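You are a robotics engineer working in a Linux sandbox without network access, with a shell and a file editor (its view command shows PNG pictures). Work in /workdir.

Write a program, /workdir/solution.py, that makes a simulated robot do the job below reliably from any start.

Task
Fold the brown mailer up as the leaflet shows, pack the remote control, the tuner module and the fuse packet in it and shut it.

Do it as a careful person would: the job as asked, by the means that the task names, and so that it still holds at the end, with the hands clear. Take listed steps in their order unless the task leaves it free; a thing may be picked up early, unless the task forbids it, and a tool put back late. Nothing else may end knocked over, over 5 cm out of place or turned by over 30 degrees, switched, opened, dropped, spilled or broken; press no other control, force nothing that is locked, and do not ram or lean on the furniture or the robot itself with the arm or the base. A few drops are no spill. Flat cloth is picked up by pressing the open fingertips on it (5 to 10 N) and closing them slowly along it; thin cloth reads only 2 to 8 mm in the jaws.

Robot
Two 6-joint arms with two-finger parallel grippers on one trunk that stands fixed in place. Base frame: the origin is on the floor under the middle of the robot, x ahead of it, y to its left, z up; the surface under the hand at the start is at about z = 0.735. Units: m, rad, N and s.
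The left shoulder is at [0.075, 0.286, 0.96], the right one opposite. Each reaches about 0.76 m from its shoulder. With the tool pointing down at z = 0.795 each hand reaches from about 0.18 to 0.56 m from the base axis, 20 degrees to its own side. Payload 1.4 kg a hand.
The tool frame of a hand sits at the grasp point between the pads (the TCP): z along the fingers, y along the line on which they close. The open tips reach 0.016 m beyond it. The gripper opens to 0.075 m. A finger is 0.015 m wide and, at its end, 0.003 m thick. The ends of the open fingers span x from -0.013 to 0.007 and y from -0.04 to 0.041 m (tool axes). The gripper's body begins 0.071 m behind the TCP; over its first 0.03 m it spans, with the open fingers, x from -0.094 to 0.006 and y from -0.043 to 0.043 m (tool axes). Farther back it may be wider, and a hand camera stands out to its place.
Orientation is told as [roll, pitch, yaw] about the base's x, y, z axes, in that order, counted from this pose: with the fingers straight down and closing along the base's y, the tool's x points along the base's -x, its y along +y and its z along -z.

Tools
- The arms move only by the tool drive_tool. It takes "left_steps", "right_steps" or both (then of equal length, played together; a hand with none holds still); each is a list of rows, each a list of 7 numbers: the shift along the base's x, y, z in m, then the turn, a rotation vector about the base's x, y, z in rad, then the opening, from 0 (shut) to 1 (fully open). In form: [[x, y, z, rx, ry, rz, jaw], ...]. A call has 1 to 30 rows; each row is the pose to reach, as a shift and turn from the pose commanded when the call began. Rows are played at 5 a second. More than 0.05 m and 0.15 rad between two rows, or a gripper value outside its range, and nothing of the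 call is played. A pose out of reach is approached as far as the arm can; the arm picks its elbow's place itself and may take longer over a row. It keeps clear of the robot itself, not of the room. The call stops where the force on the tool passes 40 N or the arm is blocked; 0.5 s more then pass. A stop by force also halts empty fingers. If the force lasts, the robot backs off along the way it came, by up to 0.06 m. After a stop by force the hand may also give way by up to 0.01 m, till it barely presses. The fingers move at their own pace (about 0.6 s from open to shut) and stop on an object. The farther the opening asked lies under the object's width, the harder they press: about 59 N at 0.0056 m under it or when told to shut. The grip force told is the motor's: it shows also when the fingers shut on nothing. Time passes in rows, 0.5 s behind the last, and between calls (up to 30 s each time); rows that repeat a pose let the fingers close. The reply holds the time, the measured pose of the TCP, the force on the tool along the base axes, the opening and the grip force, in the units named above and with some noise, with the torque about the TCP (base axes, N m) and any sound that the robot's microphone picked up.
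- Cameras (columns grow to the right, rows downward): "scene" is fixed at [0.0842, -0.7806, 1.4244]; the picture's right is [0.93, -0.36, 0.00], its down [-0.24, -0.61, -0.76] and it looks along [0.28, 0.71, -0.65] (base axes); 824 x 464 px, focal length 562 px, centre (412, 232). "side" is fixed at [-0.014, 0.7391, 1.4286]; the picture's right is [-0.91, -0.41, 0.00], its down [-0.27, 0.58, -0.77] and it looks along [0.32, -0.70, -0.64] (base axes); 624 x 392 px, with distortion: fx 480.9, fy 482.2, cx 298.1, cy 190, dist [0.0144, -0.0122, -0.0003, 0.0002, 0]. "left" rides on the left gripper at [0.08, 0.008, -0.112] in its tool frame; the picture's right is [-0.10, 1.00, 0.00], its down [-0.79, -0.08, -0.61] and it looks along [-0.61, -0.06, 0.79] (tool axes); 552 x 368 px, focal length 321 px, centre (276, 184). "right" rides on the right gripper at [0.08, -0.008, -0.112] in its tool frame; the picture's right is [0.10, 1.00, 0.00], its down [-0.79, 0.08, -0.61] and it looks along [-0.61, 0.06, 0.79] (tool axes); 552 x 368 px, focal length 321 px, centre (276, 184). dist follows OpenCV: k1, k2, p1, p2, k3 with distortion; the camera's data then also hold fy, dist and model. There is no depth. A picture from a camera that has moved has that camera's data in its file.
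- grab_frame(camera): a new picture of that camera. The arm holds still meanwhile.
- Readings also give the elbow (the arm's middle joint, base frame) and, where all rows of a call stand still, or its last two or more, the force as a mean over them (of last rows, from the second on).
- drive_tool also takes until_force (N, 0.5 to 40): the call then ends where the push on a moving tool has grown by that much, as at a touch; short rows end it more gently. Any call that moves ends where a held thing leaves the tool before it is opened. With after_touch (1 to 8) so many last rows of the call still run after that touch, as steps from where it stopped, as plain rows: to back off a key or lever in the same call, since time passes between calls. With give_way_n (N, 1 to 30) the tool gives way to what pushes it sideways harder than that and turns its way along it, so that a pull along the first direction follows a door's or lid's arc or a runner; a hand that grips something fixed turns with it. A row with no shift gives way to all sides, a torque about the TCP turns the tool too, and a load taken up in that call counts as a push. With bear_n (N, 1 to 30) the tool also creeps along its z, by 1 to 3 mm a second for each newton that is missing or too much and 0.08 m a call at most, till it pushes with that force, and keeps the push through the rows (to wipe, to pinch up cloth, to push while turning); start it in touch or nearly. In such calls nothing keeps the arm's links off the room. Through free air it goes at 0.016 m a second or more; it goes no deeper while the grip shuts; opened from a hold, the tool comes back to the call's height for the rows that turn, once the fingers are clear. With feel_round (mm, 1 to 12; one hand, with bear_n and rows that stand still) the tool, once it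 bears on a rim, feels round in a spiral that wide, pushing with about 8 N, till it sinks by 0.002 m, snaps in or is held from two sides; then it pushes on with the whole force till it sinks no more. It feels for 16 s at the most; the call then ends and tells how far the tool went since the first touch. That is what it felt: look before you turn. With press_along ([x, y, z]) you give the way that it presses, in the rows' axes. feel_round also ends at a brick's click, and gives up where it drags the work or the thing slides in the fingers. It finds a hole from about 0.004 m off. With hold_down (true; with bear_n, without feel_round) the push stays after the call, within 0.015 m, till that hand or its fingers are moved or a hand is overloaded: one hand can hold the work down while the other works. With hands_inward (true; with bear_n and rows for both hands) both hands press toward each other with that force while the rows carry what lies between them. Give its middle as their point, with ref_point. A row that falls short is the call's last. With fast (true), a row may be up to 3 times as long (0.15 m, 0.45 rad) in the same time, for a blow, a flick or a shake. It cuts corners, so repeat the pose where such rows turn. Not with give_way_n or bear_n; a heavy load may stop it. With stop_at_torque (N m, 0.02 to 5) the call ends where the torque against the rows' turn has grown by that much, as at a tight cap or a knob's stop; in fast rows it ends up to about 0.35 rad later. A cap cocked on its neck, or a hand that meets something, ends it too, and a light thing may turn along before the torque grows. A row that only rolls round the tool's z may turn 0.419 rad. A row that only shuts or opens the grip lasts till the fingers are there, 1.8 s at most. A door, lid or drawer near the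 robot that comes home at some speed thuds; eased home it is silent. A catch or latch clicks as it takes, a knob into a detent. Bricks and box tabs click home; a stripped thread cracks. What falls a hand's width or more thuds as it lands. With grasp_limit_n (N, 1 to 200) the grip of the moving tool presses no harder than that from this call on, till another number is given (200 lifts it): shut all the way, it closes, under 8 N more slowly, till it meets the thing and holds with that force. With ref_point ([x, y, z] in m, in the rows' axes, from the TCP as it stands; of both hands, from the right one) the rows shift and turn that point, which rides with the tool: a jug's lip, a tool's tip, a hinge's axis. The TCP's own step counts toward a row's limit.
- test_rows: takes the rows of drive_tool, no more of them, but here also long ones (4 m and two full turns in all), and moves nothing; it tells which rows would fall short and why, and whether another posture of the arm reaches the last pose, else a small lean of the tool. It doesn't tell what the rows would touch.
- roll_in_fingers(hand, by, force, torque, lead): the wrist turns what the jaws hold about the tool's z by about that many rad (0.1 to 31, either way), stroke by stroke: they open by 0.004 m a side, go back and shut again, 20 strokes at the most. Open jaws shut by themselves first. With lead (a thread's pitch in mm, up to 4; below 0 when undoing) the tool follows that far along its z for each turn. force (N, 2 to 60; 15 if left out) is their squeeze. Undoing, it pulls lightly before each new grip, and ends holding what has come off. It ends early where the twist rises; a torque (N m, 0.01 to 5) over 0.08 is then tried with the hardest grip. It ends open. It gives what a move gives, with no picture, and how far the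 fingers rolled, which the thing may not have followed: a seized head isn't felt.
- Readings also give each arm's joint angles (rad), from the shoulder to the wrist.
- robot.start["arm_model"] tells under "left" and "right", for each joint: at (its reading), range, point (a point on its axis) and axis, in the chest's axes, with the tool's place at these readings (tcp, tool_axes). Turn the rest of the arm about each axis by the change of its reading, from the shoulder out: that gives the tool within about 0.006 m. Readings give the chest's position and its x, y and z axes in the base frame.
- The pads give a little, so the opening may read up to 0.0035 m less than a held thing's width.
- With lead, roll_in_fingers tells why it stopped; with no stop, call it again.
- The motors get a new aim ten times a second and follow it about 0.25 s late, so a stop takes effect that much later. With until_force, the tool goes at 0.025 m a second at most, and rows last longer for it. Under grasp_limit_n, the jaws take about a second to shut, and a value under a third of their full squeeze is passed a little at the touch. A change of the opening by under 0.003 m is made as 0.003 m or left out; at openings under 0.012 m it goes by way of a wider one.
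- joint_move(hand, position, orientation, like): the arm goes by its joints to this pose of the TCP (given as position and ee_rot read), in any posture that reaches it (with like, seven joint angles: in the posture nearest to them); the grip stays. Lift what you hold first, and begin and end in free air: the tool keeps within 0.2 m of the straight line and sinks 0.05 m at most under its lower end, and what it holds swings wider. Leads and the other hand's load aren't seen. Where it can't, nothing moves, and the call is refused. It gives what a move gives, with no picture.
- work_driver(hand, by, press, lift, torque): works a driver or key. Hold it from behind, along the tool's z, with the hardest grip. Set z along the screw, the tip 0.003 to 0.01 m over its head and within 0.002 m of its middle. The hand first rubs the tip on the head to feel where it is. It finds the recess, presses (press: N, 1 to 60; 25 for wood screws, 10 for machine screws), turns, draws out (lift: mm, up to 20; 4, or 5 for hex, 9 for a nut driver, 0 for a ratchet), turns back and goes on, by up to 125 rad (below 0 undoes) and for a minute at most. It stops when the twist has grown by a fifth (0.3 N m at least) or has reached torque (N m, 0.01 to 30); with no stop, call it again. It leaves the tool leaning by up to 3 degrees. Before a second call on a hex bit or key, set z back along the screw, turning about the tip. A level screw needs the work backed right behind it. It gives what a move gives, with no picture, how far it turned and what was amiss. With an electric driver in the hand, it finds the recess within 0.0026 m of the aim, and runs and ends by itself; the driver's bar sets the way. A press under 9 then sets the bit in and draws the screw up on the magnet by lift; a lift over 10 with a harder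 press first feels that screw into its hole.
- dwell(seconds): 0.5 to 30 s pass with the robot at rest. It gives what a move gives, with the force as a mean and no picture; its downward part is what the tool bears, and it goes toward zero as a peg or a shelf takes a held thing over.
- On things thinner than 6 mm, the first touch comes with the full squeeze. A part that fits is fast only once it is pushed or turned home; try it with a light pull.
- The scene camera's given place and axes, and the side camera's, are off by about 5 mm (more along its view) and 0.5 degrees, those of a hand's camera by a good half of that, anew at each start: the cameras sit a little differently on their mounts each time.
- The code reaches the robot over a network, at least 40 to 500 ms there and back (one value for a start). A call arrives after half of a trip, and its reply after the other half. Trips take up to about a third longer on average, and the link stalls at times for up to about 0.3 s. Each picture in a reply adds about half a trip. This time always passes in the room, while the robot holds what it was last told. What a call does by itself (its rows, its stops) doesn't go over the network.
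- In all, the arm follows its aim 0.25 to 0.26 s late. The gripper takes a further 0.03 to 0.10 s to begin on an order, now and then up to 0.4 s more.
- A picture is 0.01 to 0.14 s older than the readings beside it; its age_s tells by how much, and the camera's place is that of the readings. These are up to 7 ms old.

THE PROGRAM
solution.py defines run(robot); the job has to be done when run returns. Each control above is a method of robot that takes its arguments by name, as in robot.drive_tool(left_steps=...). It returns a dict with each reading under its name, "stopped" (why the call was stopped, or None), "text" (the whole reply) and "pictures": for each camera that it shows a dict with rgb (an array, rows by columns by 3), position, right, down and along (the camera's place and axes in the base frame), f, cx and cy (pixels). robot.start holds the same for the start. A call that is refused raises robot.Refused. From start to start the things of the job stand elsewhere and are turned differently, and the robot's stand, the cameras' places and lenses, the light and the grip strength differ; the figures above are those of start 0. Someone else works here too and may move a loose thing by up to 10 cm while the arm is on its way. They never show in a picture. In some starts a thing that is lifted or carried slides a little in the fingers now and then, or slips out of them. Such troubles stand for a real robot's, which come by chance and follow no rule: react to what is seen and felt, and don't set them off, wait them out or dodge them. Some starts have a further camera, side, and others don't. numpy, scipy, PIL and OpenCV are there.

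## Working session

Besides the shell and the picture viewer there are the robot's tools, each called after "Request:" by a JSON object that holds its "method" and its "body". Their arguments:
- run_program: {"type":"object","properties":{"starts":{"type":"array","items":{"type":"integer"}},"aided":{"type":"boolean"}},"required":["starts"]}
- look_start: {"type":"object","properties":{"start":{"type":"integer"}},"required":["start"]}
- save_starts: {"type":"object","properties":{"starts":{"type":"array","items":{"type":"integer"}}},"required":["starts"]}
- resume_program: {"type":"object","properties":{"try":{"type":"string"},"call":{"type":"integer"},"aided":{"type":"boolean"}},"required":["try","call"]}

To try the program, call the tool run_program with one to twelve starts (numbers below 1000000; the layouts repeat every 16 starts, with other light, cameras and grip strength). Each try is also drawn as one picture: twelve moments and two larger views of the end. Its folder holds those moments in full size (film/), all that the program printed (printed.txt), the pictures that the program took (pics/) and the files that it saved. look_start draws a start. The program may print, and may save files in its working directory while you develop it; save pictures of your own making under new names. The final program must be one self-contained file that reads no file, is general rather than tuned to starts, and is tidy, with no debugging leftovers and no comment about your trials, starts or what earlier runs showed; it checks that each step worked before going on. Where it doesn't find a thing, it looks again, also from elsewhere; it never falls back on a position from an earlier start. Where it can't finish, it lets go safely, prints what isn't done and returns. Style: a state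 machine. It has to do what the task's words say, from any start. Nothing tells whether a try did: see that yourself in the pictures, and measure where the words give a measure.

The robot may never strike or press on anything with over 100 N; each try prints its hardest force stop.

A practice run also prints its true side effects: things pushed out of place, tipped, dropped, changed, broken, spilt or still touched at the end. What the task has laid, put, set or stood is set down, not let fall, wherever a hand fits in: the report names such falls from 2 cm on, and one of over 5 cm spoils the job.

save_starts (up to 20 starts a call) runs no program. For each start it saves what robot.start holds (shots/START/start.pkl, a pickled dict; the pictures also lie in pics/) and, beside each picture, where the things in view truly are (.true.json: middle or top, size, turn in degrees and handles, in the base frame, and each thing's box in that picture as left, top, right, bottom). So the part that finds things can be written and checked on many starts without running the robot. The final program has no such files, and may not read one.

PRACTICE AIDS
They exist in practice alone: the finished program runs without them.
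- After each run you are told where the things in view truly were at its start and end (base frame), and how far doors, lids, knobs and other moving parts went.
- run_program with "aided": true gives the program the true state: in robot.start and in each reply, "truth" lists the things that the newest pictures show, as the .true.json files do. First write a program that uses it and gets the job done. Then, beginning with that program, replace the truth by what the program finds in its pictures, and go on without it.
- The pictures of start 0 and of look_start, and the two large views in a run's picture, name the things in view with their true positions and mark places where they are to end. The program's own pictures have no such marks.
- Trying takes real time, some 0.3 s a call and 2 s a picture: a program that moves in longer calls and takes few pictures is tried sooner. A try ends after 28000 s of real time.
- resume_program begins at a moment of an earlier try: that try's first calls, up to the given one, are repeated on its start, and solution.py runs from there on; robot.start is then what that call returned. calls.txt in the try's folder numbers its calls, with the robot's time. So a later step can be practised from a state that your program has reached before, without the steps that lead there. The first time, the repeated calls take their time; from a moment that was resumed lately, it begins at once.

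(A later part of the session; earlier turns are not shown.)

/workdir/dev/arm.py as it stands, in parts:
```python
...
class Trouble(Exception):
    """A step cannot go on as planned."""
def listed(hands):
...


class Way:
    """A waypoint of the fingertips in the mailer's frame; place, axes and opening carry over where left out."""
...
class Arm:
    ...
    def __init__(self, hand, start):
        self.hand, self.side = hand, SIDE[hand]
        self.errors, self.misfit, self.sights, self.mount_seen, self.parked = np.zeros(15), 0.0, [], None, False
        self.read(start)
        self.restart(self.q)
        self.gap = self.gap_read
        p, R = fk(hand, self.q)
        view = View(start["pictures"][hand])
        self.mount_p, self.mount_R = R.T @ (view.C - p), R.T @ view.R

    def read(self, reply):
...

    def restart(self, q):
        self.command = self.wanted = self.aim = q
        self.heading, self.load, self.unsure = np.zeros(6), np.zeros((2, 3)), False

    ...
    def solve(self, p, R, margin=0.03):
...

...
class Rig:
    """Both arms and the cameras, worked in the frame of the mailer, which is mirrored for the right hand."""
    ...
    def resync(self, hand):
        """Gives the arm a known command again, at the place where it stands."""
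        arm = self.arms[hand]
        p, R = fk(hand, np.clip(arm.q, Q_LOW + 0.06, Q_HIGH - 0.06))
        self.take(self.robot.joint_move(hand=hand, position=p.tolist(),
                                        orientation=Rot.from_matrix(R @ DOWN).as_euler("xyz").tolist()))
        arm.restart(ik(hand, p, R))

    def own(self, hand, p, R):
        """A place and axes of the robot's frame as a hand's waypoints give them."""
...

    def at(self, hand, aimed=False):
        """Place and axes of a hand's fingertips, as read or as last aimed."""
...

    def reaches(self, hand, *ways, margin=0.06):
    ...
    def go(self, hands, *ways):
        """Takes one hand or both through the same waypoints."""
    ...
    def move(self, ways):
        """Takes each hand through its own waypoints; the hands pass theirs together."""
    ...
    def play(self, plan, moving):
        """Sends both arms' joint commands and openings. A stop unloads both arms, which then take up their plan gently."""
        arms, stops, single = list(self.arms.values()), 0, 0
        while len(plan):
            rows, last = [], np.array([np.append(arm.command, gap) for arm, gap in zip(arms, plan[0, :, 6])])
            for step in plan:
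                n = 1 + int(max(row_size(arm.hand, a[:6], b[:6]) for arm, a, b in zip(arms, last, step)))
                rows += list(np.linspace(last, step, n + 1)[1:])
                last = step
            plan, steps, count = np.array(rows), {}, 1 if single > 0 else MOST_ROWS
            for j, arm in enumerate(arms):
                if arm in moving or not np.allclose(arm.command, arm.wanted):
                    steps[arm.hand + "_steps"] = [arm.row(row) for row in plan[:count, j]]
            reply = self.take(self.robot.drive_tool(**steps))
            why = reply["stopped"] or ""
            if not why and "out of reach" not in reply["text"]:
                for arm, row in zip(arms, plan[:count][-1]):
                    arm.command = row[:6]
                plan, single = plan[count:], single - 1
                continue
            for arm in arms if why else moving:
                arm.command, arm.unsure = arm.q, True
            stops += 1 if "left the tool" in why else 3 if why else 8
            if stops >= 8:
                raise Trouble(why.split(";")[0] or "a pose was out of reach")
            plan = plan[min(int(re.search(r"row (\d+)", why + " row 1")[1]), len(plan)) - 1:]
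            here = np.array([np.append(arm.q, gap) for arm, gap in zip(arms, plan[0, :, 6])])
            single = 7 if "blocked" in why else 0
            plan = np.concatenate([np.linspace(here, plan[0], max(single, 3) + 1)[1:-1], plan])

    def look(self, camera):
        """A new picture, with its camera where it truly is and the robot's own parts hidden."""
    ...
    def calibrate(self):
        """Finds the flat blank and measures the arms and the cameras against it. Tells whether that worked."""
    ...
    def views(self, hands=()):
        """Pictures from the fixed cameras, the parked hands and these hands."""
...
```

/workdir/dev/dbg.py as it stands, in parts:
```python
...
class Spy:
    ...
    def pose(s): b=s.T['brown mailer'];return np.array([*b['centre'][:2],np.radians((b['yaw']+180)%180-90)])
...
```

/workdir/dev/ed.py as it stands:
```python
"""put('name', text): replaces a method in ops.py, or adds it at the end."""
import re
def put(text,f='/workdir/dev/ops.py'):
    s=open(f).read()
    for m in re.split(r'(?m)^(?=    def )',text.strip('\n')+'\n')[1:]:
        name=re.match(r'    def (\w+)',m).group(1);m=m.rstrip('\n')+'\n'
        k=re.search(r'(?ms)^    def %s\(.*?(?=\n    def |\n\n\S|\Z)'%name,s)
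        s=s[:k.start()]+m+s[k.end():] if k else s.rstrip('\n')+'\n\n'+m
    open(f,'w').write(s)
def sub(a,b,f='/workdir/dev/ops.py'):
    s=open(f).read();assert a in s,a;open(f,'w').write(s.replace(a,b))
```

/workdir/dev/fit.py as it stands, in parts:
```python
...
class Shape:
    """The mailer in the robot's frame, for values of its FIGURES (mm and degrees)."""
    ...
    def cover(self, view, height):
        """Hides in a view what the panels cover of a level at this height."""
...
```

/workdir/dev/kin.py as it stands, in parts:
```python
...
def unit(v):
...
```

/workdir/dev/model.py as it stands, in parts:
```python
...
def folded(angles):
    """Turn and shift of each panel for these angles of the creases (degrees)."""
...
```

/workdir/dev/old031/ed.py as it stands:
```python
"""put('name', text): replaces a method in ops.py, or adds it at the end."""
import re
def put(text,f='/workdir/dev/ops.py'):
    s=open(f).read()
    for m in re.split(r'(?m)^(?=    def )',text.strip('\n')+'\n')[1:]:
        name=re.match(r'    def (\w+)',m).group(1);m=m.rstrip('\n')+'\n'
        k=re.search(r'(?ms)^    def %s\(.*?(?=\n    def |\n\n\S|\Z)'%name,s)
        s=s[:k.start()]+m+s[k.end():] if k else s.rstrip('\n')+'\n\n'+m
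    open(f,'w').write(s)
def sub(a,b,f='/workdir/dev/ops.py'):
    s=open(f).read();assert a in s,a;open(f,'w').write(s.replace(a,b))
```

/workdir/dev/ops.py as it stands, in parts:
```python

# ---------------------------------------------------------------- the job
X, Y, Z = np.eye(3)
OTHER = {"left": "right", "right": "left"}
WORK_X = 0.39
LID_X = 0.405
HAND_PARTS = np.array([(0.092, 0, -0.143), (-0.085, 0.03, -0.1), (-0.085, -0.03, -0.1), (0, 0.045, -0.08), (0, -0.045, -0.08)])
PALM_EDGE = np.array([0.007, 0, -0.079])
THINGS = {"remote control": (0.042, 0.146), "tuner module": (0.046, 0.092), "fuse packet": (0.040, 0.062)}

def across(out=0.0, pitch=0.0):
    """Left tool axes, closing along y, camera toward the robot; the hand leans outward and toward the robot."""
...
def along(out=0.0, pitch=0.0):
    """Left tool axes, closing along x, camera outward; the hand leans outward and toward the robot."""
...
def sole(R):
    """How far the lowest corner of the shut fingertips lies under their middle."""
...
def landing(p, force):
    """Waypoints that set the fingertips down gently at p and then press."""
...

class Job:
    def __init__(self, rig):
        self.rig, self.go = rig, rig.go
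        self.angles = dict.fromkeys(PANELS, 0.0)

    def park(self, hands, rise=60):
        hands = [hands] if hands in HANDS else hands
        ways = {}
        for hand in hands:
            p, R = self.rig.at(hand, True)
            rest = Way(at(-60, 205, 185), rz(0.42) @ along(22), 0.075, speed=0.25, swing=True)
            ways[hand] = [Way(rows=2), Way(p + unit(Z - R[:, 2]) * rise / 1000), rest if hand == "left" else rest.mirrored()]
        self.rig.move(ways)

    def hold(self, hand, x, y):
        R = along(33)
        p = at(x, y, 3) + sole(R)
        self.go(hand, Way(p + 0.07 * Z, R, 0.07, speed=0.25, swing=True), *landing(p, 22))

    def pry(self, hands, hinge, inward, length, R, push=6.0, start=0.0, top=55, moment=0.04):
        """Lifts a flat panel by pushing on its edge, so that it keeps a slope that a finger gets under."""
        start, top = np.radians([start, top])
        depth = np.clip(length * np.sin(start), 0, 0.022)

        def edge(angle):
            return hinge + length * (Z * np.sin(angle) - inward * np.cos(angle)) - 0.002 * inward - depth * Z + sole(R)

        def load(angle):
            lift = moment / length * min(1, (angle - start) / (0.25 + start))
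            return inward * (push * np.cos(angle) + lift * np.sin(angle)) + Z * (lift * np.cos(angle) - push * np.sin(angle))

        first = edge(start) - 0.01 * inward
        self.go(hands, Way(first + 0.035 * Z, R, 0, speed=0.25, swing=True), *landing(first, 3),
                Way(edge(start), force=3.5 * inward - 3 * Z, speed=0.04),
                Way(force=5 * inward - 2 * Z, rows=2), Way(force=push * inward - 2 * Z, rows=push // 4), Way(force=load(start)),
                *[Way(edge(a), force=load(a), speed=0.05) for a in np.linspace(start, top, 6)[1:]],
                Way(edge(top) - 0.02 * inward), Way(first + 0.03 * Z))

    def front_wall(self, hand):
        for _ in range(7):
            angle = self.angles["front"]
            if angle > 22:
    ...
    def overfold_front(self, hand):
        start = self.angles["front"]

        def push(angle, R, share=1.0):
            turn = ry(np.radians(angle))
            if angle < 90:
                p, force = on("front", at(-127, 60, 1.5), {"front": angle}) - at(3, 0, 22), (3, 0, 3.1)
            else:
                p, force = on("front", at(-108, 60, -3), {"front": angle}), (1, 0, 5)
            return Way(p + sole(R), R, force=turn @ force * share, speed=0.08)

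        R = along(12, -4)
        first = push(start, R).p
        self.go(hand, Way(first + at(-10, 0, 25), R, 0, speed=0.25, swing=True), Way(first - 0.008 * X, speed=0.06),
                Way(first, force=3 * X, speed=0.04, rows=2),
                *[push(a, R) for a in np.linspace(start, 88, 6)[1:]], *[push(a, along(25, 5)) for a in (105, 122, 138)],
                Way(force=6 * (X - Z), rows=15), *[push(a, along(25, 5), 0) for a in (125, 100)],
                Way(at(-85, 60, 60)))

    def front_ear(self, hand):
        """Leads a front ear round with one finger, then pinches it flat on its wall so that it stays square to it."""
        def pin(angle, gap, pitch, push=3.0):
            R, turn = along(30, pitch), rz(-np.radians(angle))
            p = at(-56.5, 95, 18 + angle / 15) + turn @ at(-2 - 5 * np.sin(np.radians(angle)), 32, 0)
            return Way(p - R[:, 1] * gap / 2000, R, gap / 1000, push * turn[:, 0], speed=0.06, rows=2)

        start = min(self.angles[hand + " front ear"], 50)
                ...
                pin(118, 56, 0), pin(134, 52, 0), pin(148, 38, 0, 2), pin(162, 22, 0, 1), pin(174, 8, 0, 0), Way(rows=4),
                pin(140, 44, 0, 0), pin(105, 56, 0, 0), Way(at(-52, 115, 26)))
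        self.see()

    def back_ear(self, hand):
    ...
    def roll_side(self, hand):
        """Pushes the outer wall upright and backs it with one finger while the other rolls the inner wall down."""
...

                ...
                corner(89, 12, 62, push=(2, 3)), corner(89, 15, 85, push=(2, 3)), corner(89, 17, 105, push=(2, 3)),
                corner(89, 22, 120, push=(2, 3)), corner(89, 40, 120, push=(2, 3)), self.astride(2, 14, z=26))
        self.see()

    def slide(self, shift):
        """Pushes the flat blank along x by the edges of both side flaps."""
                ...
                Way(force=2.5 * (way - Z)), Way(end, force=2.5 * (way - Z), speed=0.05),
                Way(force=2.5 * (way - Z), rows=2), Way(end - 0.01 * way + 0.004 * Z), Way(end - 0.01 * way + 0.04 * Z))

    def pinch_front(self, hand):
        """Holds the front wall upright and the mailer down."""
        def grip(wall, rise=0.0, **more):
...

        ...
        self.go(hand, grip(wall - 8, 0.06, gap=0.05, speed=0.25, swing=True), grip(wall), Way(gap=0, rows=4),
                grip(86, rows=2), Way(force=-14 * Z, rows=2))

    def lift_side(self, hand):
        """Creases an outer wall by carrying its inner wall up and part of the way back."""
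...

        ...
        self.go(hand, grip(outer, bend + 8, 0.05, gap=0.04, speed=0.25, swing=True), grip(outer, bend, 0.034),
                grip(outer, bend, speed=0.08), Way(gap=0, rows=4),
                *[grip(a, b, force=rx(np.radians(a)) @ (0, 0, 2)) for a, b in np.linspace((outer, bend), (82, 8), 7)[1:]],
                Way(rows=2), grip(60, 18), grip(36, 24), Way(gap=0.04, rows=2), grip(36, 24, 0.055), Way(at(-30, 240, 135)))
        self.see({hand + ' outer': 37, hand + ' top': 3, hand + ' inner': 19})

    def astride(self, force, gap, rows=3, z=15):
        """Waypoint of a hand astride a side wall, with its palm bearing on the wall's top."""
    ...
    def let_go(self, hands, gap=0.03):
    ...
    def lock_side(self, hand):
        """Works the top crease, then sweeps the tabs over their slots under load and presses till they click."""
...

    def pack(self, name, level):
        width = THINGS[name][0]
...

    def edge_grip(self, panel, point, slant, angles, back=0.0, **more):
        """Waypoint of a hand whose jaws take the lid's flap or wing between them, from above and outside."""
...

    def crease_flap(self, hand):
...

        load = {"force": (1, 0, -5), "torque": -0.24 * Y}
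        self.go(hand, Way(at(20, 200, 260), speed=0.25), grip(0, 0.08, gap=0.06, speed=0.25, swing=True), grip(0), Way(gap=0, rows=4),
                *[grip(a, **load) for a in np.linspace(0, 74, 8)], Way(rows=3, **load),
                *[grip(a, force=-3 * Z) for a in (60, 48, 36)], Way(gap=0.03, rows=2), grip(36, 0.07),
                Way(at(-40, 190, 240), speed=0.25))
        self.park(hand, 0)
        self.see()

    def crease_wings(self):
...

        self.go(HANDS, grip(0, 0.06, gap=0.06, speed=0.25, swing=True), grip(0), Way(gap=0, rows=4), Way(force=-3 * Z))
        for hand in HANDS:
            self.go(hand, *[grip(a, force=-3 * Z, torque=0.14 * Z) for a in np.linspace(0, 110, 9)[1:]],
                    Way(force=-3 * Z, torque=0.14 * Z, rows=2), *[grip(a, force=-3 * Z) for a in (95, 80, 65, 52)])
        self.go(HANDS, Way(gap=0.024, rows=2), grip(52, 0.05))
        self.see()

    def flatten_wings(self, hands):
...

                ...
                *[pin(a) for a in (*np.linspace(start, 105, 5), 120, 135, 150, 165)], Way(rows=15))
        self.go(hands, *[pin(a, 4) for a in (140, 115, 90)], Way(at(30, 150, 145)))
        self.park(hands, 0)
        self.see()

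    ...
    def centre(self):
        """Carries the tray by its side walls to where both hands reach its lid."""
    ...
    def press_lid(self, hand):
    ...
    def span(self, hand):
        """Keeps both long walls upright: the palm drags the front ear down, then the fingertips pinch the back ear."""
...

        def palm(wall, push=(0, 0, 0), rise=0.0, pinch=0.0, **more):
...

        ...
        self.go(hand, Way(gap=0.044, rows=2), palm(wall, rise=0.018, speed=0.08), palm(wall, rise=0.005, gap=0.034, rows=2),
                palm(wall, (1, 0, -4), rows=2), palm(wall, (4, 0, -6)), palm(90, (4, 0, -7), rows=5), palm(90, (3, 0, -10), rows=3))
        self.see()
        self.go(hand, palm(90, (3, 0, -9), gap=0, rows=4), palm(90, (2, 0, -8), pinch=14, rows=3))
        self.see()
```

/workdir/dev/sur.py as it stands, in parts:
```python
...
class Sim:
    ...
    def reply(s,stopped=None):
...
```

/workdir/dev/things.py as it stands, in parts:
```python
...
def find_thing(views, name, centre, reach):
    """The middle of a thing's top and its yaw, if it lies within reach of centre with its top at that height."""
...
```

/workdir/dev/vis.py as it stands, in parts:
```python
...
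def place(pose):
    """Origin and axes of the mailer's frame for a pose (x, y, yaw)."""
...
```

```bash
cd /workdir/dev; python3 - <<'EOF'
from ed import *
A='arm.py';s=open(A).read();i=s.index('            why = reply["stopped"] or ""');j=s.index('            plan = plan[min(int(re')
s=s[:i]+'''            why = reply["stopped"]
            for arm, row in zip(arms, plan[:count][-1]):
                arm.command = row[:6]
                if why or arm.hand + " hand out of reach" in reply["text"]:
                    arm.command, arm.unsure = arm.q, True
            if not why:
                plan, single = plan[count:], single - 1
                continue
            stops += 1 if "left the tool" in why else 3
            if stops >= 8:
                for arm in arms:
                    arm.restart(arm.q)
                raise Trouble(why.split(";")[0])
'''+s[j:]
s=s.replace("self.heading, self.load, self.unsure = np.zeros(6), np.zeros((2, 3)), False","self.heading, self.load = np.zeros(6), np.zeros((2, 3))")
s=s.replace("        arm.restart(ik(hand, p, R))\n","        arm.restart(ik(hand, p, R))\n        arm.unsure = False\n")
s=s.replace("self.errors, self.misfit, self.sights, self.mount_seen, self.parked = np.zeros(15), 0.0, [], None, False","self.errors, self.misfit, self.sights, self.mount_seen = np.zeros(15), 0.0, [], None\n        self.parked = self.unsure = False")
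open(A,'w').write(s)

s=open('ops.py').read()
i=s.index('THINGS = ');s=s[:i]+s[s.index('\n',i)+1:]
s=s.replace("---- the job","---- the hands' work").replace("class Job:","class Work:\n    \"\"\"The single pieces of handwork; lengths given to at() are in mm and angles in degrees.\"\"\"\n")
open('ops.py','w').write(s)
put('''
    def __init__(self, rig):
        self.rig, self.go = rig, rig.go
        self.angles = dict.fromkeys(NAMES[1:], 0.0)
        self.fast = set()
        self.held = None

    def figures(self):
        x, y, yaw = self.rig.pose
        return np.array([1000 * x, 1000 * y, np.degrees(yaw), *self.angles.values()])

    def see(self, bent=(), spread=10, hands=()):
        """Measures the mailer's place and creases; those in bent are expected at new angles."""
        self.angles.update(bent)
        for moved, others in ((5, 3), (36, 3), (12, 15)):
            loose = [0.3 if name in self.fast else 2 if "top" in name else max(spread * (name in bent), others)
                     for name in self.angles]
            fit = Fit(self.rig.views(hands), self.figures(), np.array([moved, moved, moved / 3, *loose]))
            if fit.quality > 0.55:
                x, y, yaw = fit.figures[:3]
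                self.rig.pose = np.array([x / 1000, y / 1000, np.radians(yaw)])
                self.angles = dict(zip(self.angles, fit.figures[3:]))
                return
            parked = [hand for hand in HANDS if self.rig.arms[hand].parked]
            if parked:
                self.park(parked, 0, at(moved, 10, 25))
        raise Trouble("the mailer is not to be made out")

    def park(self, hands, rise=60, aside=0.0):
        """Draws the hands back to where their cameras overlook the mailer."""
        rig, ways = self.rig, {}
        if "back" in self.fast:
            rest = Way(at(-55, 235, 185) + aside, rz(0.25) @ along(38, 6), 0.075, speed=0.25, swing=True)
        else:
            rest = Way(at(-60, 205, 185) + aside, rz(0.42) @ along(22), 0.075, speed=0.25, swing=True)
        for hand in listed(hands):
            p, R = rig.at(hand, True)
            ways[hand] = [Way(rows=2), Way(p + unit(Z - R[:, 2]) * rise / 1000 * (not rig.arms[hand].parked)), rest]
        rig.move(ways)
        for hand in ways:
            arm = rig.arms[hand]
            if arm.unsure or np.abs(arm.q - arm.command).max() > 0.065:
                rig.resync(hand)
            arm.parked = True

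    def hold(self, hand, x, y, force=22):
        """Presses the mailer on the board with both fingertips."""
        R = along(33)
        p = at(x, y, 3) + sole(R)
        self.go(hand, Way(p + 0.07 * Z, R, 0.07, speed=0.25, swing=True), *landing(p, force))

    def front_wall(self, hand):
        """Pries the stiff front wall off the board, pushing straight toward the hand that holds the mailer."""
        for pitch, push in ((-8, 12), (-13, 13), (-5, 14), (-17, 12), (-10, 16), (-13, 10), (-8, 14)):
            angle = self.angles["front"]
            if angle > 21:
                return
            if angle < 2.2:
                self.pry(hand, at(-56.5, 24, 0), X, 0.0705, along(12, pitch), push, 0, 35, 0.22)
            else:
                self.pry(hand, at(-56.5, 24, 0), X, 0.0705, along(12, -5), 7, angle, 64, 0.22)
            self.see({"front": angle + 8})
        raise Trouble("the front wall does not come off the board")

    def back_ear(self, hand):
        """Pries a back ear up and lays it flat on its wall, so that it stays nearly square to it."""
        name = hand + " back ear"
        pitch = next((p for p in range(0, 40, 5) if self.rig.reaches(hand, Way(at(105, 110, 0), across(-18, p)))), 40)
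        for push in (6, 6, 8, 7):
            if self.angles[name] > 17:
                break
            self.pry(hand, at(86, 95, 0), -Y, 0.051, across(-18, pitch), push, max(self.angles[name], 0), 64)
            self.see({name: 18})
        R, start = across(38, pitch), self.angles[name]
        if start < 12:
            raise Trouble("a back ear does not come off the board")

        def under(angle, push=0.0, off=0.0):
            if angle < 50:
                p = on("left back ear", at(86, 146, 0), {"left back ear": angle}) + 0.009 * R[:, 2] + 0.002 * R[:, 1]
            else:
                p = on("left back ear", at(86, 135, -3), {"left back ear": angle})
            normal = rx(np.radians(max(angle, 45))) @ Z
            return Way(p - off * normal, R, force=push * normal, speed=0.05 if angle < 70 else 0.09)

        first = under(start).p
        self.go(hand, Way(first + at(0, 26, 35), R, 0, speed=0.25, swing=True), Way(first + at(0, 18, 0), speed=0.06),
                under(start), *[under(a, 2) for a in np.linspace(start + 8, 75, 4)],
                *[under(a, 1) for a in (100, 125, 150, 172)], Way(force=-3 * Z, rows=5),
                *[under(a, 0, 0.003) for a in (150, 120, 90, 65)], Way(at(80, 150, 80)))
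        self.park(hand, 0)
        self.see({name: 88}, 25)

    def pry_side(self, hand):
        """Bends an inner wall up far enough for the jaws to take it."""
        for push in (6, 7, 8, 6):
            if self.bend(hand) > 22:
                return
            self.pry(hand, at(0, 174, 0), -Y, 0.07, across(-18), push, max(self.bend(hand), 0), 76, 0.07)
            self.see({hand + " top": 4, hand + " inner": 20})

    def bend(self, hand):
        return self.angles[hand + " top"] + self.angles[hand + " inner"]

    def check_card(self, hands):
        if not all(0.001 < self.rig.arms[hand].gap_read < 0.008 for hand in listed(hands)):
            raise Trouble("the jaws have missed the card")

    def raise_back(self):
        """Raises the back wall by its ears stroke by stroke, and ends pressing the ears down on the base."""
        grip, rig = self.ear_grip, self.rig

        def widest(wall, back):
            return next((s for s in range(42, -30, -2)
                         if all(rig.reaches(hand, grip(wall, s), grip(wall, s, back, 12)) for hand in HANDS)), -30)

        def stroke(start, top, slant):
            return [grip(a, slant, force=-np.interp(a, (65, 87), (2, 5)) * Z, torque=-0.15 * Y, rows=2)
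                    for a in np.linspace(start, top, 6)[1:]]

        wall = self.angles["back"]
        slant = widest(wall, 0.04)
        self.go(HANDS, grip(wall, slant - 8, 0.055, 12, gap=0.04, speed=0.25, swing=True), grip(wall, slant, 0.02, 12),
                grip(wall, slant, speed=0.06), Way(gap=0, rows=4))
        for _ in range(5):
            self.check_card(HANDS)
            if slant >= 36 and abs(rig.pose[0] - PRESS_X) < 0.008:
                break
            top = min(slant + 54, 80)
            self.go(HANDS, *stroke(wall, top, slant), *[grip(a, slant) for a in np.linspace(top, 0.55 * top, 3)[1:]])
            wall = 0.55 * top
            lifted = Way(grip(wall, slant).p + 0.006 * Z, speed=0.06)
            self.go(HANDS, lifted)
            rig.pose = np.array([PRESS_X, rig.pose[1], 0])
            self.go(HANDS, lifted, grip(wall, slant))
            slant = widest(wall, 0)
            for hand in HANDS:
                self.go(hand, Way(gap=0.02, rows=2), grip(wall, slant), Way(gap=0, rows=4))
        self.go(HANDS, *stroke(wall, 87, slant), grip(89, slant, 0, 2, force=-12 * Z, torque=-0.1 * Y, rows=4))
        self.angles.update({"back": 88, "left back ear": 87, "right back ear": 87})
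        self.check_card(HANDS)
        self.see()

    def choose_grasp(self, hand, spot, yaw):
        """The most upright grasp across a lying thing's width, and the axes with which it then goes into the tray."""
        rig = self.rig
        origin, B = place(rig.pose)
        margin = 0.02 * unit([spot[0] - 0.06, spot[1] - 0.3 * SIDE[hand], 0])
        options = [(abs(lean - 5) + 2.5 * abs(tilt) - 4 * np.cos(yaw + turn), lean, tilt, turn)
                   for lean in range(-20, 41, 5) for tilt in range(-25, 26, 5) for turn in (0, np.pi)]
        for _, lean, tilt, turn in sorted(options):
            R = rz(yaw + turn) @ across(tilt, lean)
            parts = spot + HAND_PARTS @ R.T
            near = np.abs((parts - origin) @ B)
            if (parts[:, 0].min() > 0.19 and not np.any((near[:, 0] < 0.095) & (near[:, 1] < 0.185))
                    and all(rig.arms[hand].solve(spot + shift, R, 0.1) is not None for shift in (0, margin, margin + 0.05 * Z))
                    and rig.reaches(hand, Way(at(-6, 0, 100), along(lean, 12)), margin=0)):
                return (*rig.own(hand, spot, R), along(lean, 12))
        raise Trouble("a thing lies out of reach")

    def locate(self, views, name, centre, reach, floor=BOARD_Z):
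        """Where a thing lies on a floor of this height and its yaw, or None."""
        top, shape = floor + THINGS[name][2], Shape(self.figures())
        for view in views:
            shape.cover(view, top)
        found = find_thing(views, name, np.append(centre[:2], top), reach)
        return found and (np.append(found[0][:2], floor + 0.002), found[1])

    def search(self, name):
        """Looks for a thing on the board, with the hands' cameras from one place after another."""
        for lookout in (None, at(-50, 390, 205), at(40, 320, 190), at(-40, 520, 190), at(-120, 330, 205)):
            if lookout is not None:
                self.go(HANDS, Way(lookout, along(-12, 14), 0.075, speed=0.25, swing=True))
            found = self.locate(self.rig.views(HANDS), name, self.rig.pose, 0.68)
            if found and np.linalg.norm(found[0][:2] - self.rig.pose[:2]) > 0.075:
                return found
        return None

    def pick(self, name):
        """Takes a thing up from the board after a close look. Gives the hand and its axes for the tray, or None."""
        rig, width, found = self.rig, THINGS[name][0], self.search(name)
        if not found:
            return None
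        hand = "left" if found[0][1] > rig.pose[1] else "right"
        self.park(OTHER[hand], 0)
        self.go(hand, Way(at(-30, 290, 150), speed=0.25))
        for _ in range(3):
            spot = found[0]
            p, R, _ = self.choose_grasp(hand, *found)
            self.go(hand, Way(p + 0.06 * Z + 0.03 * R[:, 0] * (R[0, 0] < 0.5), R, 0.075, speed=0.25, swing=True))
            found = self.locate([rig.look(hand)], name, spot, 0.13) or self.locate(rig.views([hand]), name, spot, 0.15)
            if not found:
                raise Trouble(f"the {name} is no longer where it was seen")
            if np.linalg.norm(found[0] - spot) < 0.02:
                break
        p, R, over_tray = self.choose_grasp(hand, *found)
        p = p + sole(R) + abs(R[2, 1]) * width / 2 * Z
        self.go(hand, Way(p + 0.04 * Z, R, swing=True), Way(p + 0.015 * Z), Way(p, speed=0.04),
                Way(gap=width - 0.007, rows=3), Way(rows=2), Way(p + 0.02 * Z, speed=0.06))
        self.held = (hand, name, Way(p, R))
        self.check_held()
        return hand, over_tray

    def check_held(self):
        hand, name, _ = self.held
        if abs(self.rig.arms[hand].gap_read - THINGS[name][0]) > 0.0045:
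            raise Trouble(f"the {name} is not squarely in the jaws")

    def lay(self, hand, name, level, R):
        """Sets the held thing down in the middle of the tray."""
        rest = at(8, 0, 9 + 16 * level) + sole(R)
        self.go(hand, Way(rest + 0.012 * Z), Way(rest, speed=0.025), Way(rows=2))
        self.held = None
        self.go(hand, Way(gap=THINGS[name][0] + 0.009), Way(rows=2), Way(at(-6, 0, 100)), Way(at(-30, 150, 120), speed=0.25))
        self.park(hand, 0)
        self.see()

    def carry_in(self, hand, R):
        self.go(hand, Way(self.rig.at(hand, True)[0] + 0.025 * Z), Way(at(-30, 280, 110), R, speed=0.15, swing=True))
        self.check_held()
        self.go(hand, Way(at(-6, 0, 100), speed=0.15))
        self.check_held()

    def tuck(self, hand):
        """Takes the lid's end between the fingertips, so that one bends the flap in while the other leads the lid down."""
        def corner(lid, flap, pitch, force, spare=0.0, spot=283):
            angles, R = {"back": 90, "lid": lid, "flap": flap}, along(32, pitch)
            tip, crease = on("flap", at(spot, 20, 0), angles), on("lid", at(237, 20, 0), angles)
            normal = folded(angles)["lid"][0][:, 2]
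            gap = (tip - crease) @ normal / -(R[:, 1] @ normal) + spare
            return Way(tip + R[:, 1] * gap / 2 + sole(along(32)), R, gap, force * (0.3 * (pitch == 0) * X - Z), speed=0.06)

        def press(lid, force, off=0.0):
            R = along(32)
            p = on("lid", at(208, 20, -off), {"back": 90, "lid": lid})
            return Way(p - 0.03 * X + sole(R), R, 0.06, -force * Z, speed=0.06)

        lid, flap = self.angles["lid"], self.angles["flap"]
        first = corner(lid, flap, 0, 0, 0.016, 288)
        bending = [(lid + 2, a) for a in np.linspace(flap, 108, 7)[1:]]
        self.go(hand, Way(first.p + at(8, 115, 8), first.R, first.gap, speed=0.25, swing=True), Way(first.p + at(14, 0, 5)),
                *[corner(b, a, 0, min(5, (a - flap) / 8), 0.014, 288) for b, a in bending],
                corner(lid + 4, 116, 0, 5, 0.006, 285), corner(lid + 7, 119, 0, 5), corner(lid + 7, 119, 0, 5))
        self.see({"lid": lid + 10, "flap": 120}, 6)
        p, R = self.rig.at(hand)
        reach = p - R[:, 1] * self.rig.arms[hand].gap_read / 2 - sole(R) - on("lid", at(237, 20, 0), self.angles)
        if np.degrees(np.arctan2(-reach[0], reach[2])) - self.angles["lid"] < 113 or np.hypot(reach[0], reach[2]) < 0.035:
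            self.go(hand, *[corner(b, a, 0, 0, 0.02, 288) for b, a in bending[::-1]], Way(first.p + at(8, 115, 8)))
            self.angles.update({"lid": lid + 3, "flap": 58})
            raise Trouble("the flap did not bend far enough")
        self.go(hand, *[corner(a, 119, 0.6 * a, 3.5, -0.002) for a in np.linspace(lid + 18, 46, 4)],
                *[corner(a, 119, 0.6 * a, 2.5, -0.003) for a in (54, 60, 64)])
        self.go(hand, press(69, 3), press(80, 5), press(91, 8), Way(force=-10 * Z, rows=10), press(90, 0), press(90, 0, 50))
        self.park(hand)
        self.see({"lid": 90, "flap": 90}, 20)
''')
s=open('ops.py').read()
i=s.index('    def pack(');s=s[:i]+s[s.index('    def edge_grip'):];open('ops.py','w').write(s)
sub("WORK_X = 0.39\nLID_X = 0.405","PRESS_X = 0.41\nLID_X = 0.4")
sub("Way(edge(top) - 0.02 * inward), Way(first + 0.03 * Z))","Way(edge(top) - 0.02 * inward), Way(first + 0.03 * Z))\n        self.park(hand, 50)")
sub("def pry(self, hands,","def pry(self, hand,");sub("self.go(hands, Way(first + 0.035","self.go(hand, Way(first + 0.045")
sub('''                Way(at(-85, 60, 60)))
''','''                Way(at(-85, 60, 60)))
        self.park(hand)
        self.see({"front": 73}, 18)
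''')
sub('''Way(at(-52, 115, 26)))
        self.see()''','''Way(at(-52, 115, 26)))
        self.park(hand)
        self.see({hand + " front ear": 90}, 30)''')
sub('''self.astride(2, 14, z=26))
        self.see()''','''self.astride(2, 14, z=26))''')
sub('''Way(end - 0.01 * way + 0.04 * Z))''','''Way(end - 0.01 * way + 0.04 * Z))
        self.rig.pose = self.rig.pose + shift * X
        self.park(HANDS)
        self.see()''')
sub('''Way(force=-14 * Z, rows=2))''','''Way(force=-14 * Z, rows=2))
        self.check_card(hand)''')
sub('''grip(outer, bend, speed=0.08), Way(gap=0, rows=4),
                *[grip''','''grip(outer, bend, speed=0.08), Way(gap=0, rows=4))
        self.check_card(hand)
        self.go(hand, *[grip''')
sub("self.see({hand + ' outer': 37, hand + ' top': 3, hand + ' inner': 19})",'self.see({hand + " outer": 37, hand + " top": 3, hand + " inner": 19}, 8, [hand])')
sub('''grip(0), Way(gap=0, rows=4),
                *[grip(a, **load)''','''grip(0), Way(gap=0, rows=4))
        self.check_card(hand)
        self.go(hand, *[grip(a, **load)''')
sub('''                Way(at(-40, 190, 240), speed=0.25))
        self.park(hand, 0)
        self.see()''','''                Way(at(-40, 190, 240), speed=0.25))
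        self.park(hand, 0)
        self.see({"flap": 34})''')
sub('''Way(gap=0, rows=4), Way(force=-3 * Z))
''','''Way(gap=0, rows=4), Way(force=-3 * Z))
        self.check_card(HANDS)
''')
sub('''grip(52, 0.05))
        self.see()''','''grip(52, 0.05))
        self.park(HANDS, 0)
        self.see({"left wing": 51, "right wing": 51})''')
sub('''Way(at(30, 150, 145)))
        self.park(hands, 0)
        self.see()''','''Way(at(30, 150, 145)))
        self.park(hands, 0)
        self.see({hand + " wing": 91 for hand in hands})''')
sub('''palm(90, (3, 0, -10), rows=3))
        self.see()
        self.go(hand, palm(90, (3, 0, -9), gap=0, rows=4), palm(90, (2, 0, -8), pinch=14, rows=3))
        self.see()''','''palm(90, (3, 0, -10), rows=3),
                palm(90, (3, 0, -9), gap=0, rows=4), palm(90, (2, 0, -8), pinch=12, rows=3))
        self.check_card(hand)''')
EOF
cat > job.py <<'EOF'


# ---------------------------------------------------------------- the state machine
class Job(Work):
    """Each state skips what is done already, checks its own work and names the state that follows."""

    def __init__(self, rig):
        super().__init__(rig)
        self.near, self.far = HANDS
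        self.packed = []

    def measure(self):
        if not self.rig.calibrate():
            raise Trouble("the flat mailer was not seen clearly")
        self.park(HANDS, 0)
        self.see()
        return "place_blank"

    def place_blank(self):
        x, y, _ = self.rig.pose
        self.near, self.far = HANDS if y > 0 else HANDS[::-1]
        shift = min(0.035, np.clip(x, 0.355, 0.39) - x)
        if abs(shift) > 0.008:
            self.slide(shift)
        return "crease_sides"

    def crease_sides(self):
        for hand, x in ((self.near, 40), (self.far, 58)):
            ear = hand + " back ear"
            if self.angles[ear] < 70 or self.bend(hand) < 18:
                self.hold(OTHER[hand], x, 50)
                self.see()
                if self.angles[ear] < 70:
                    self.back_ear(hand)
                self.pry_side(hand)
                self.park(OTHER[hand])
            if self.angles[ear] < 70 or self.bend(hand) < 18:
                raise Trouble(f"the {hand} side is not creased")
        return "front_up"

    def front_up(self):
        if self.angles["front"] < 21:
            self.hold(self.near, 40, -18, 25)
            self.see()
            self.front_wall(self.far)
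            self.go(self.near, Way(rows=3), Way(at(40, -18, 40)))
        if self.angles["front"] < 63:
            self.hold(self.near, 58, 48)
            self.overfold_front(self.far)
            self.park(self.near)
        if self.angles["front"] < 63:
            raise Trouble("the front wall does not stay up")
        return "front_ears_in"

    def front_ears_in(self):
        for hand in (self.near, self.far):
            if self.angles[hand + " front ear"] < 76:
                self.see({"front": 74}, 6)
                self.pinch_front(OTHER[hand])
                self.see({"front": 86}, 6)
                self.front_ear(hand)
                self.let_go(OTHER[hand], 0.04)
            if self.angles[hand + " front ear"] < 76:
                raise Trouble(f"the {hand} front ear does not stay in")
        return "first_side"

    def first_side(self):
        self.see({"front": 74}, 6)
        self.raise_back()
        self.span(self.far)
        self.let_go(self.near)
        self.see({"front": 88, "back": 88, self.near + " back ear": 80}, 6)
        if min(self.angles["front"], self.angles["back"]) < 80:
            raise Trouble("the long walls are not held upright")
        self.close_side(self.near)
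        self.let_go(self.far)
        return "second_side"

    def second_side(self):
        self.see({self.far + " front ear": 85, self.far + " back ear": 80})
        self.close_side(self.far)
        hands = [hand for hand in HANDS if not self.rig.arms[hand].parked]
        self.go(hands, Way(at(14, 94, 22), gap=0.04, rows=3), Way(at(0, 97, 95), across(4, 34)))
        self.park(HANDS)
        self.see({"front": 90, "back": 90}, 3)
        self.fast |= {"front", "back"}
        return "pack"

    def close_side(self, hand):
        self.lift_side(hand)
        self.roll_side(hand)
        self.lock_side(hand)
        locked = [f"{hand} {part}" for part in ("front ear", "back ear", "outer", "top", "inner")]
        self.angles.update(dict.fromkeys(locked, 90.0))
        self.fast.update(locked)

    def pack(self):
        if np.hypot(self.rig.pose[0] - LID_X, self.rig.pose[1] / 2) > 0.016 or abs(self.rig.pose[2]) > 0.1:
            self.centre()
        for level, name in enumerate(THINGS):
            if name in self.packed:
                continue
            grasp = self.pick(name)
            if grasp:
                self.carry_in(*grasp)
                self.lay(grasp[0], name, level, grasp[1])
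            else:
                self.park(HANDS, 0)
            self.straighten(name, level)
            self.packed.append(name)
        return "bend_flap"

    def straighten(self, name, level):
        """Checks that a thing lies in the tray, and moves it to the middle if it is in the way of the lid's wings or flap."""
        width, length, _ = THINGS[name]
        for _ in range(3):
            found = self.locate(self.rig.views(), name, self.rig.pose, 0.07, BOARD_Z + CARD + LAYER * level)
            if not found:
                raise Trouble(f"the {name} is not seen in the tray")
            p, R = self.rig.own("left", found[0], rz(found[1] % np.pi - np.pi / 2))
            if np.all((np.abs(p) + np.abs(R) @ [width / 2, length / 2, 0])[:2] < (0.042, 0.081)):
                return
            p, R = p + sole(along(5, 12)) + 0.004 * Z, R @ along(5, 12)
            self.go("left", Way(at(-30, 150, 120), R, width + 0.022, speed=0.25, swing=True), Way(at(-6, 0, 100)),
                    Way(p + 0.025 * Z), Way(p, speed=0.04), Way(gap=width - 0.007, rows=3), Way(rows=2), Way(p + 0.008 * Z),
                    Way(at(8, 0, 20 + 16 * level), along(5, 12), speed=0.04))
            self.lay("left", name, level, along(5, 12))

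    def bend_flap(self):
        if self.angles["flap"] < 22:
            self.crease_flap(self.near)
        if self.angles["flap"] < 22:
            raise Trouble("the flap does not keep its bend")
        return "bend_wings"

    def bend_wings(self):
        if min(self.angles[hand + " wing"] for hand in HANDS) < 35:
            self.crease_wings()
        for least in (35, 84, 84):
            if min(self.angles[hand + " wing"] for hand in HANDS) < 35:
                raise Trouble("a wing does not keep its bend")
            hands = [hand for hand in HANDS if self.angles[hand + " wing"] < 85]
            if hands:
                self.flatten_wings(hands)
        return "shut"

    def shut(self):
        if self.angles["lid"] < 35:
            self.tuck(self.near)
        for _ in range(2):
            if 72 < self.angles["lid"] < 88.5:
                self.press_lid(self.near)
        if self.angles["lid"] < 86:
            raise Trouble("the lid does not stay shut")
        return "done"

    def clear(self):
        """Sets a held thing down, lets go of the mailer and draws both hands back."""
        if self.held:
            (hand, name, spot), self.held = self.held, None
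            if self.rig.arms[hand].gap_read > THINGS[name][0] - 0.0045:
                self.go(hand, Way(self.rig.at(hand)[0] * [1, 1, 0] + 0.1 * Z), Way(spot.p + 0.1 * Z, spot.R, swing=True),
                        Way(spot.p + 0.015 * Z), Way(spot.p + 0.002 * Z, speed=0.03), Way(gap=0.075, rows=3))
        self.rig.move({hand: [Way(rows=3), Way(gap=max(arm.gap, 0.03), rows=3)] for hand, arm in self.rig.arms.items()})
        self.park(HANDS, 90)

    def work(self, state="measure"):
        """Runs the states, each again after a trouble; gives the state that could not be finished, or "done"."""
        troubles = []
        while state != "done" and troubles.count(state) < TRIES:
            try:
                if troubles[-1:] == [state]:
                    self.clear()
                    if state != "measure":
                        self.see(dict(self.angles), 12)
                state = getattr(self, state)()
            except (Trouble, self.rig.robot.Refused) as trouble:
                print(f"{STATES[state]}: {trouble}")
                troubles.append(state)
        return state


TRIES = 4
STATES = {"measure": "finding the mailer", "place_blank": "bringing it within reach",
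          "crease_sides": "creasing the side flaps", "front_up": "raising the front wall",
          "front_ears_in": "turning the front ears in", "first_side": "raising the back wall and locking one side wall",
          "second_side": "locking the other side wall", "pack": "packing the three things",
          "bend_flap": "bending the tuck flap", "bend_wings": "bending the lid's wings", "shut": "shutting the lid"}


def run(robot):
    job = Job(Rig(robot))
    state = job.work()
    if state != "done":
        try:
            job.clear()
        except (Trouble, robot.Refused) as trouble:
            print("The hands could not be drawn back:", trouble)
        print("Not done:", "; ".join(list(STATES.values())[list(STATES).index(state):]))
EOF
grep -n "see(\|LID_X\|WORK_X" ops.py | cut -c1-110 | tail -22
```

```text
7:LID_X = 0.4
99:            self.see({"front": angle + 8})
121:        self.see({"front": 73}, 18)
137:        self.see({hand + " front ear": 90}, 30)
147:            self.see({name: 18})
166:        self.see({name: 88}, 25)
174:            self.see({hand + " top": 4, hand + " inner": 20})
215:        self.see()
242:        self.see()
268:        self.see({hand + " outer": 37, hand + " top": 3, hand + " inner": 19}, 8, [hand])
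328:        self.see({"flap": 34})
341:        self.see({"left wing": 51, "right wing": 51})
354:        self.see({hand + " wing": 91 for hand in hands})
376:        self.see({"lid": lid + 10, "flap": 120}, 6)
387:        self.see({"lid": 90, "flap": 90}, 20)
395:        self.rig.pose = np.array([LID_X, np.clip(self.rig.pose[1], -0.02, 0.02), 0.0])
398:        self.see()
406:        self.see()
426:    def see(self, bent=(), spread=10, hands=()):
505:        self.see()
```

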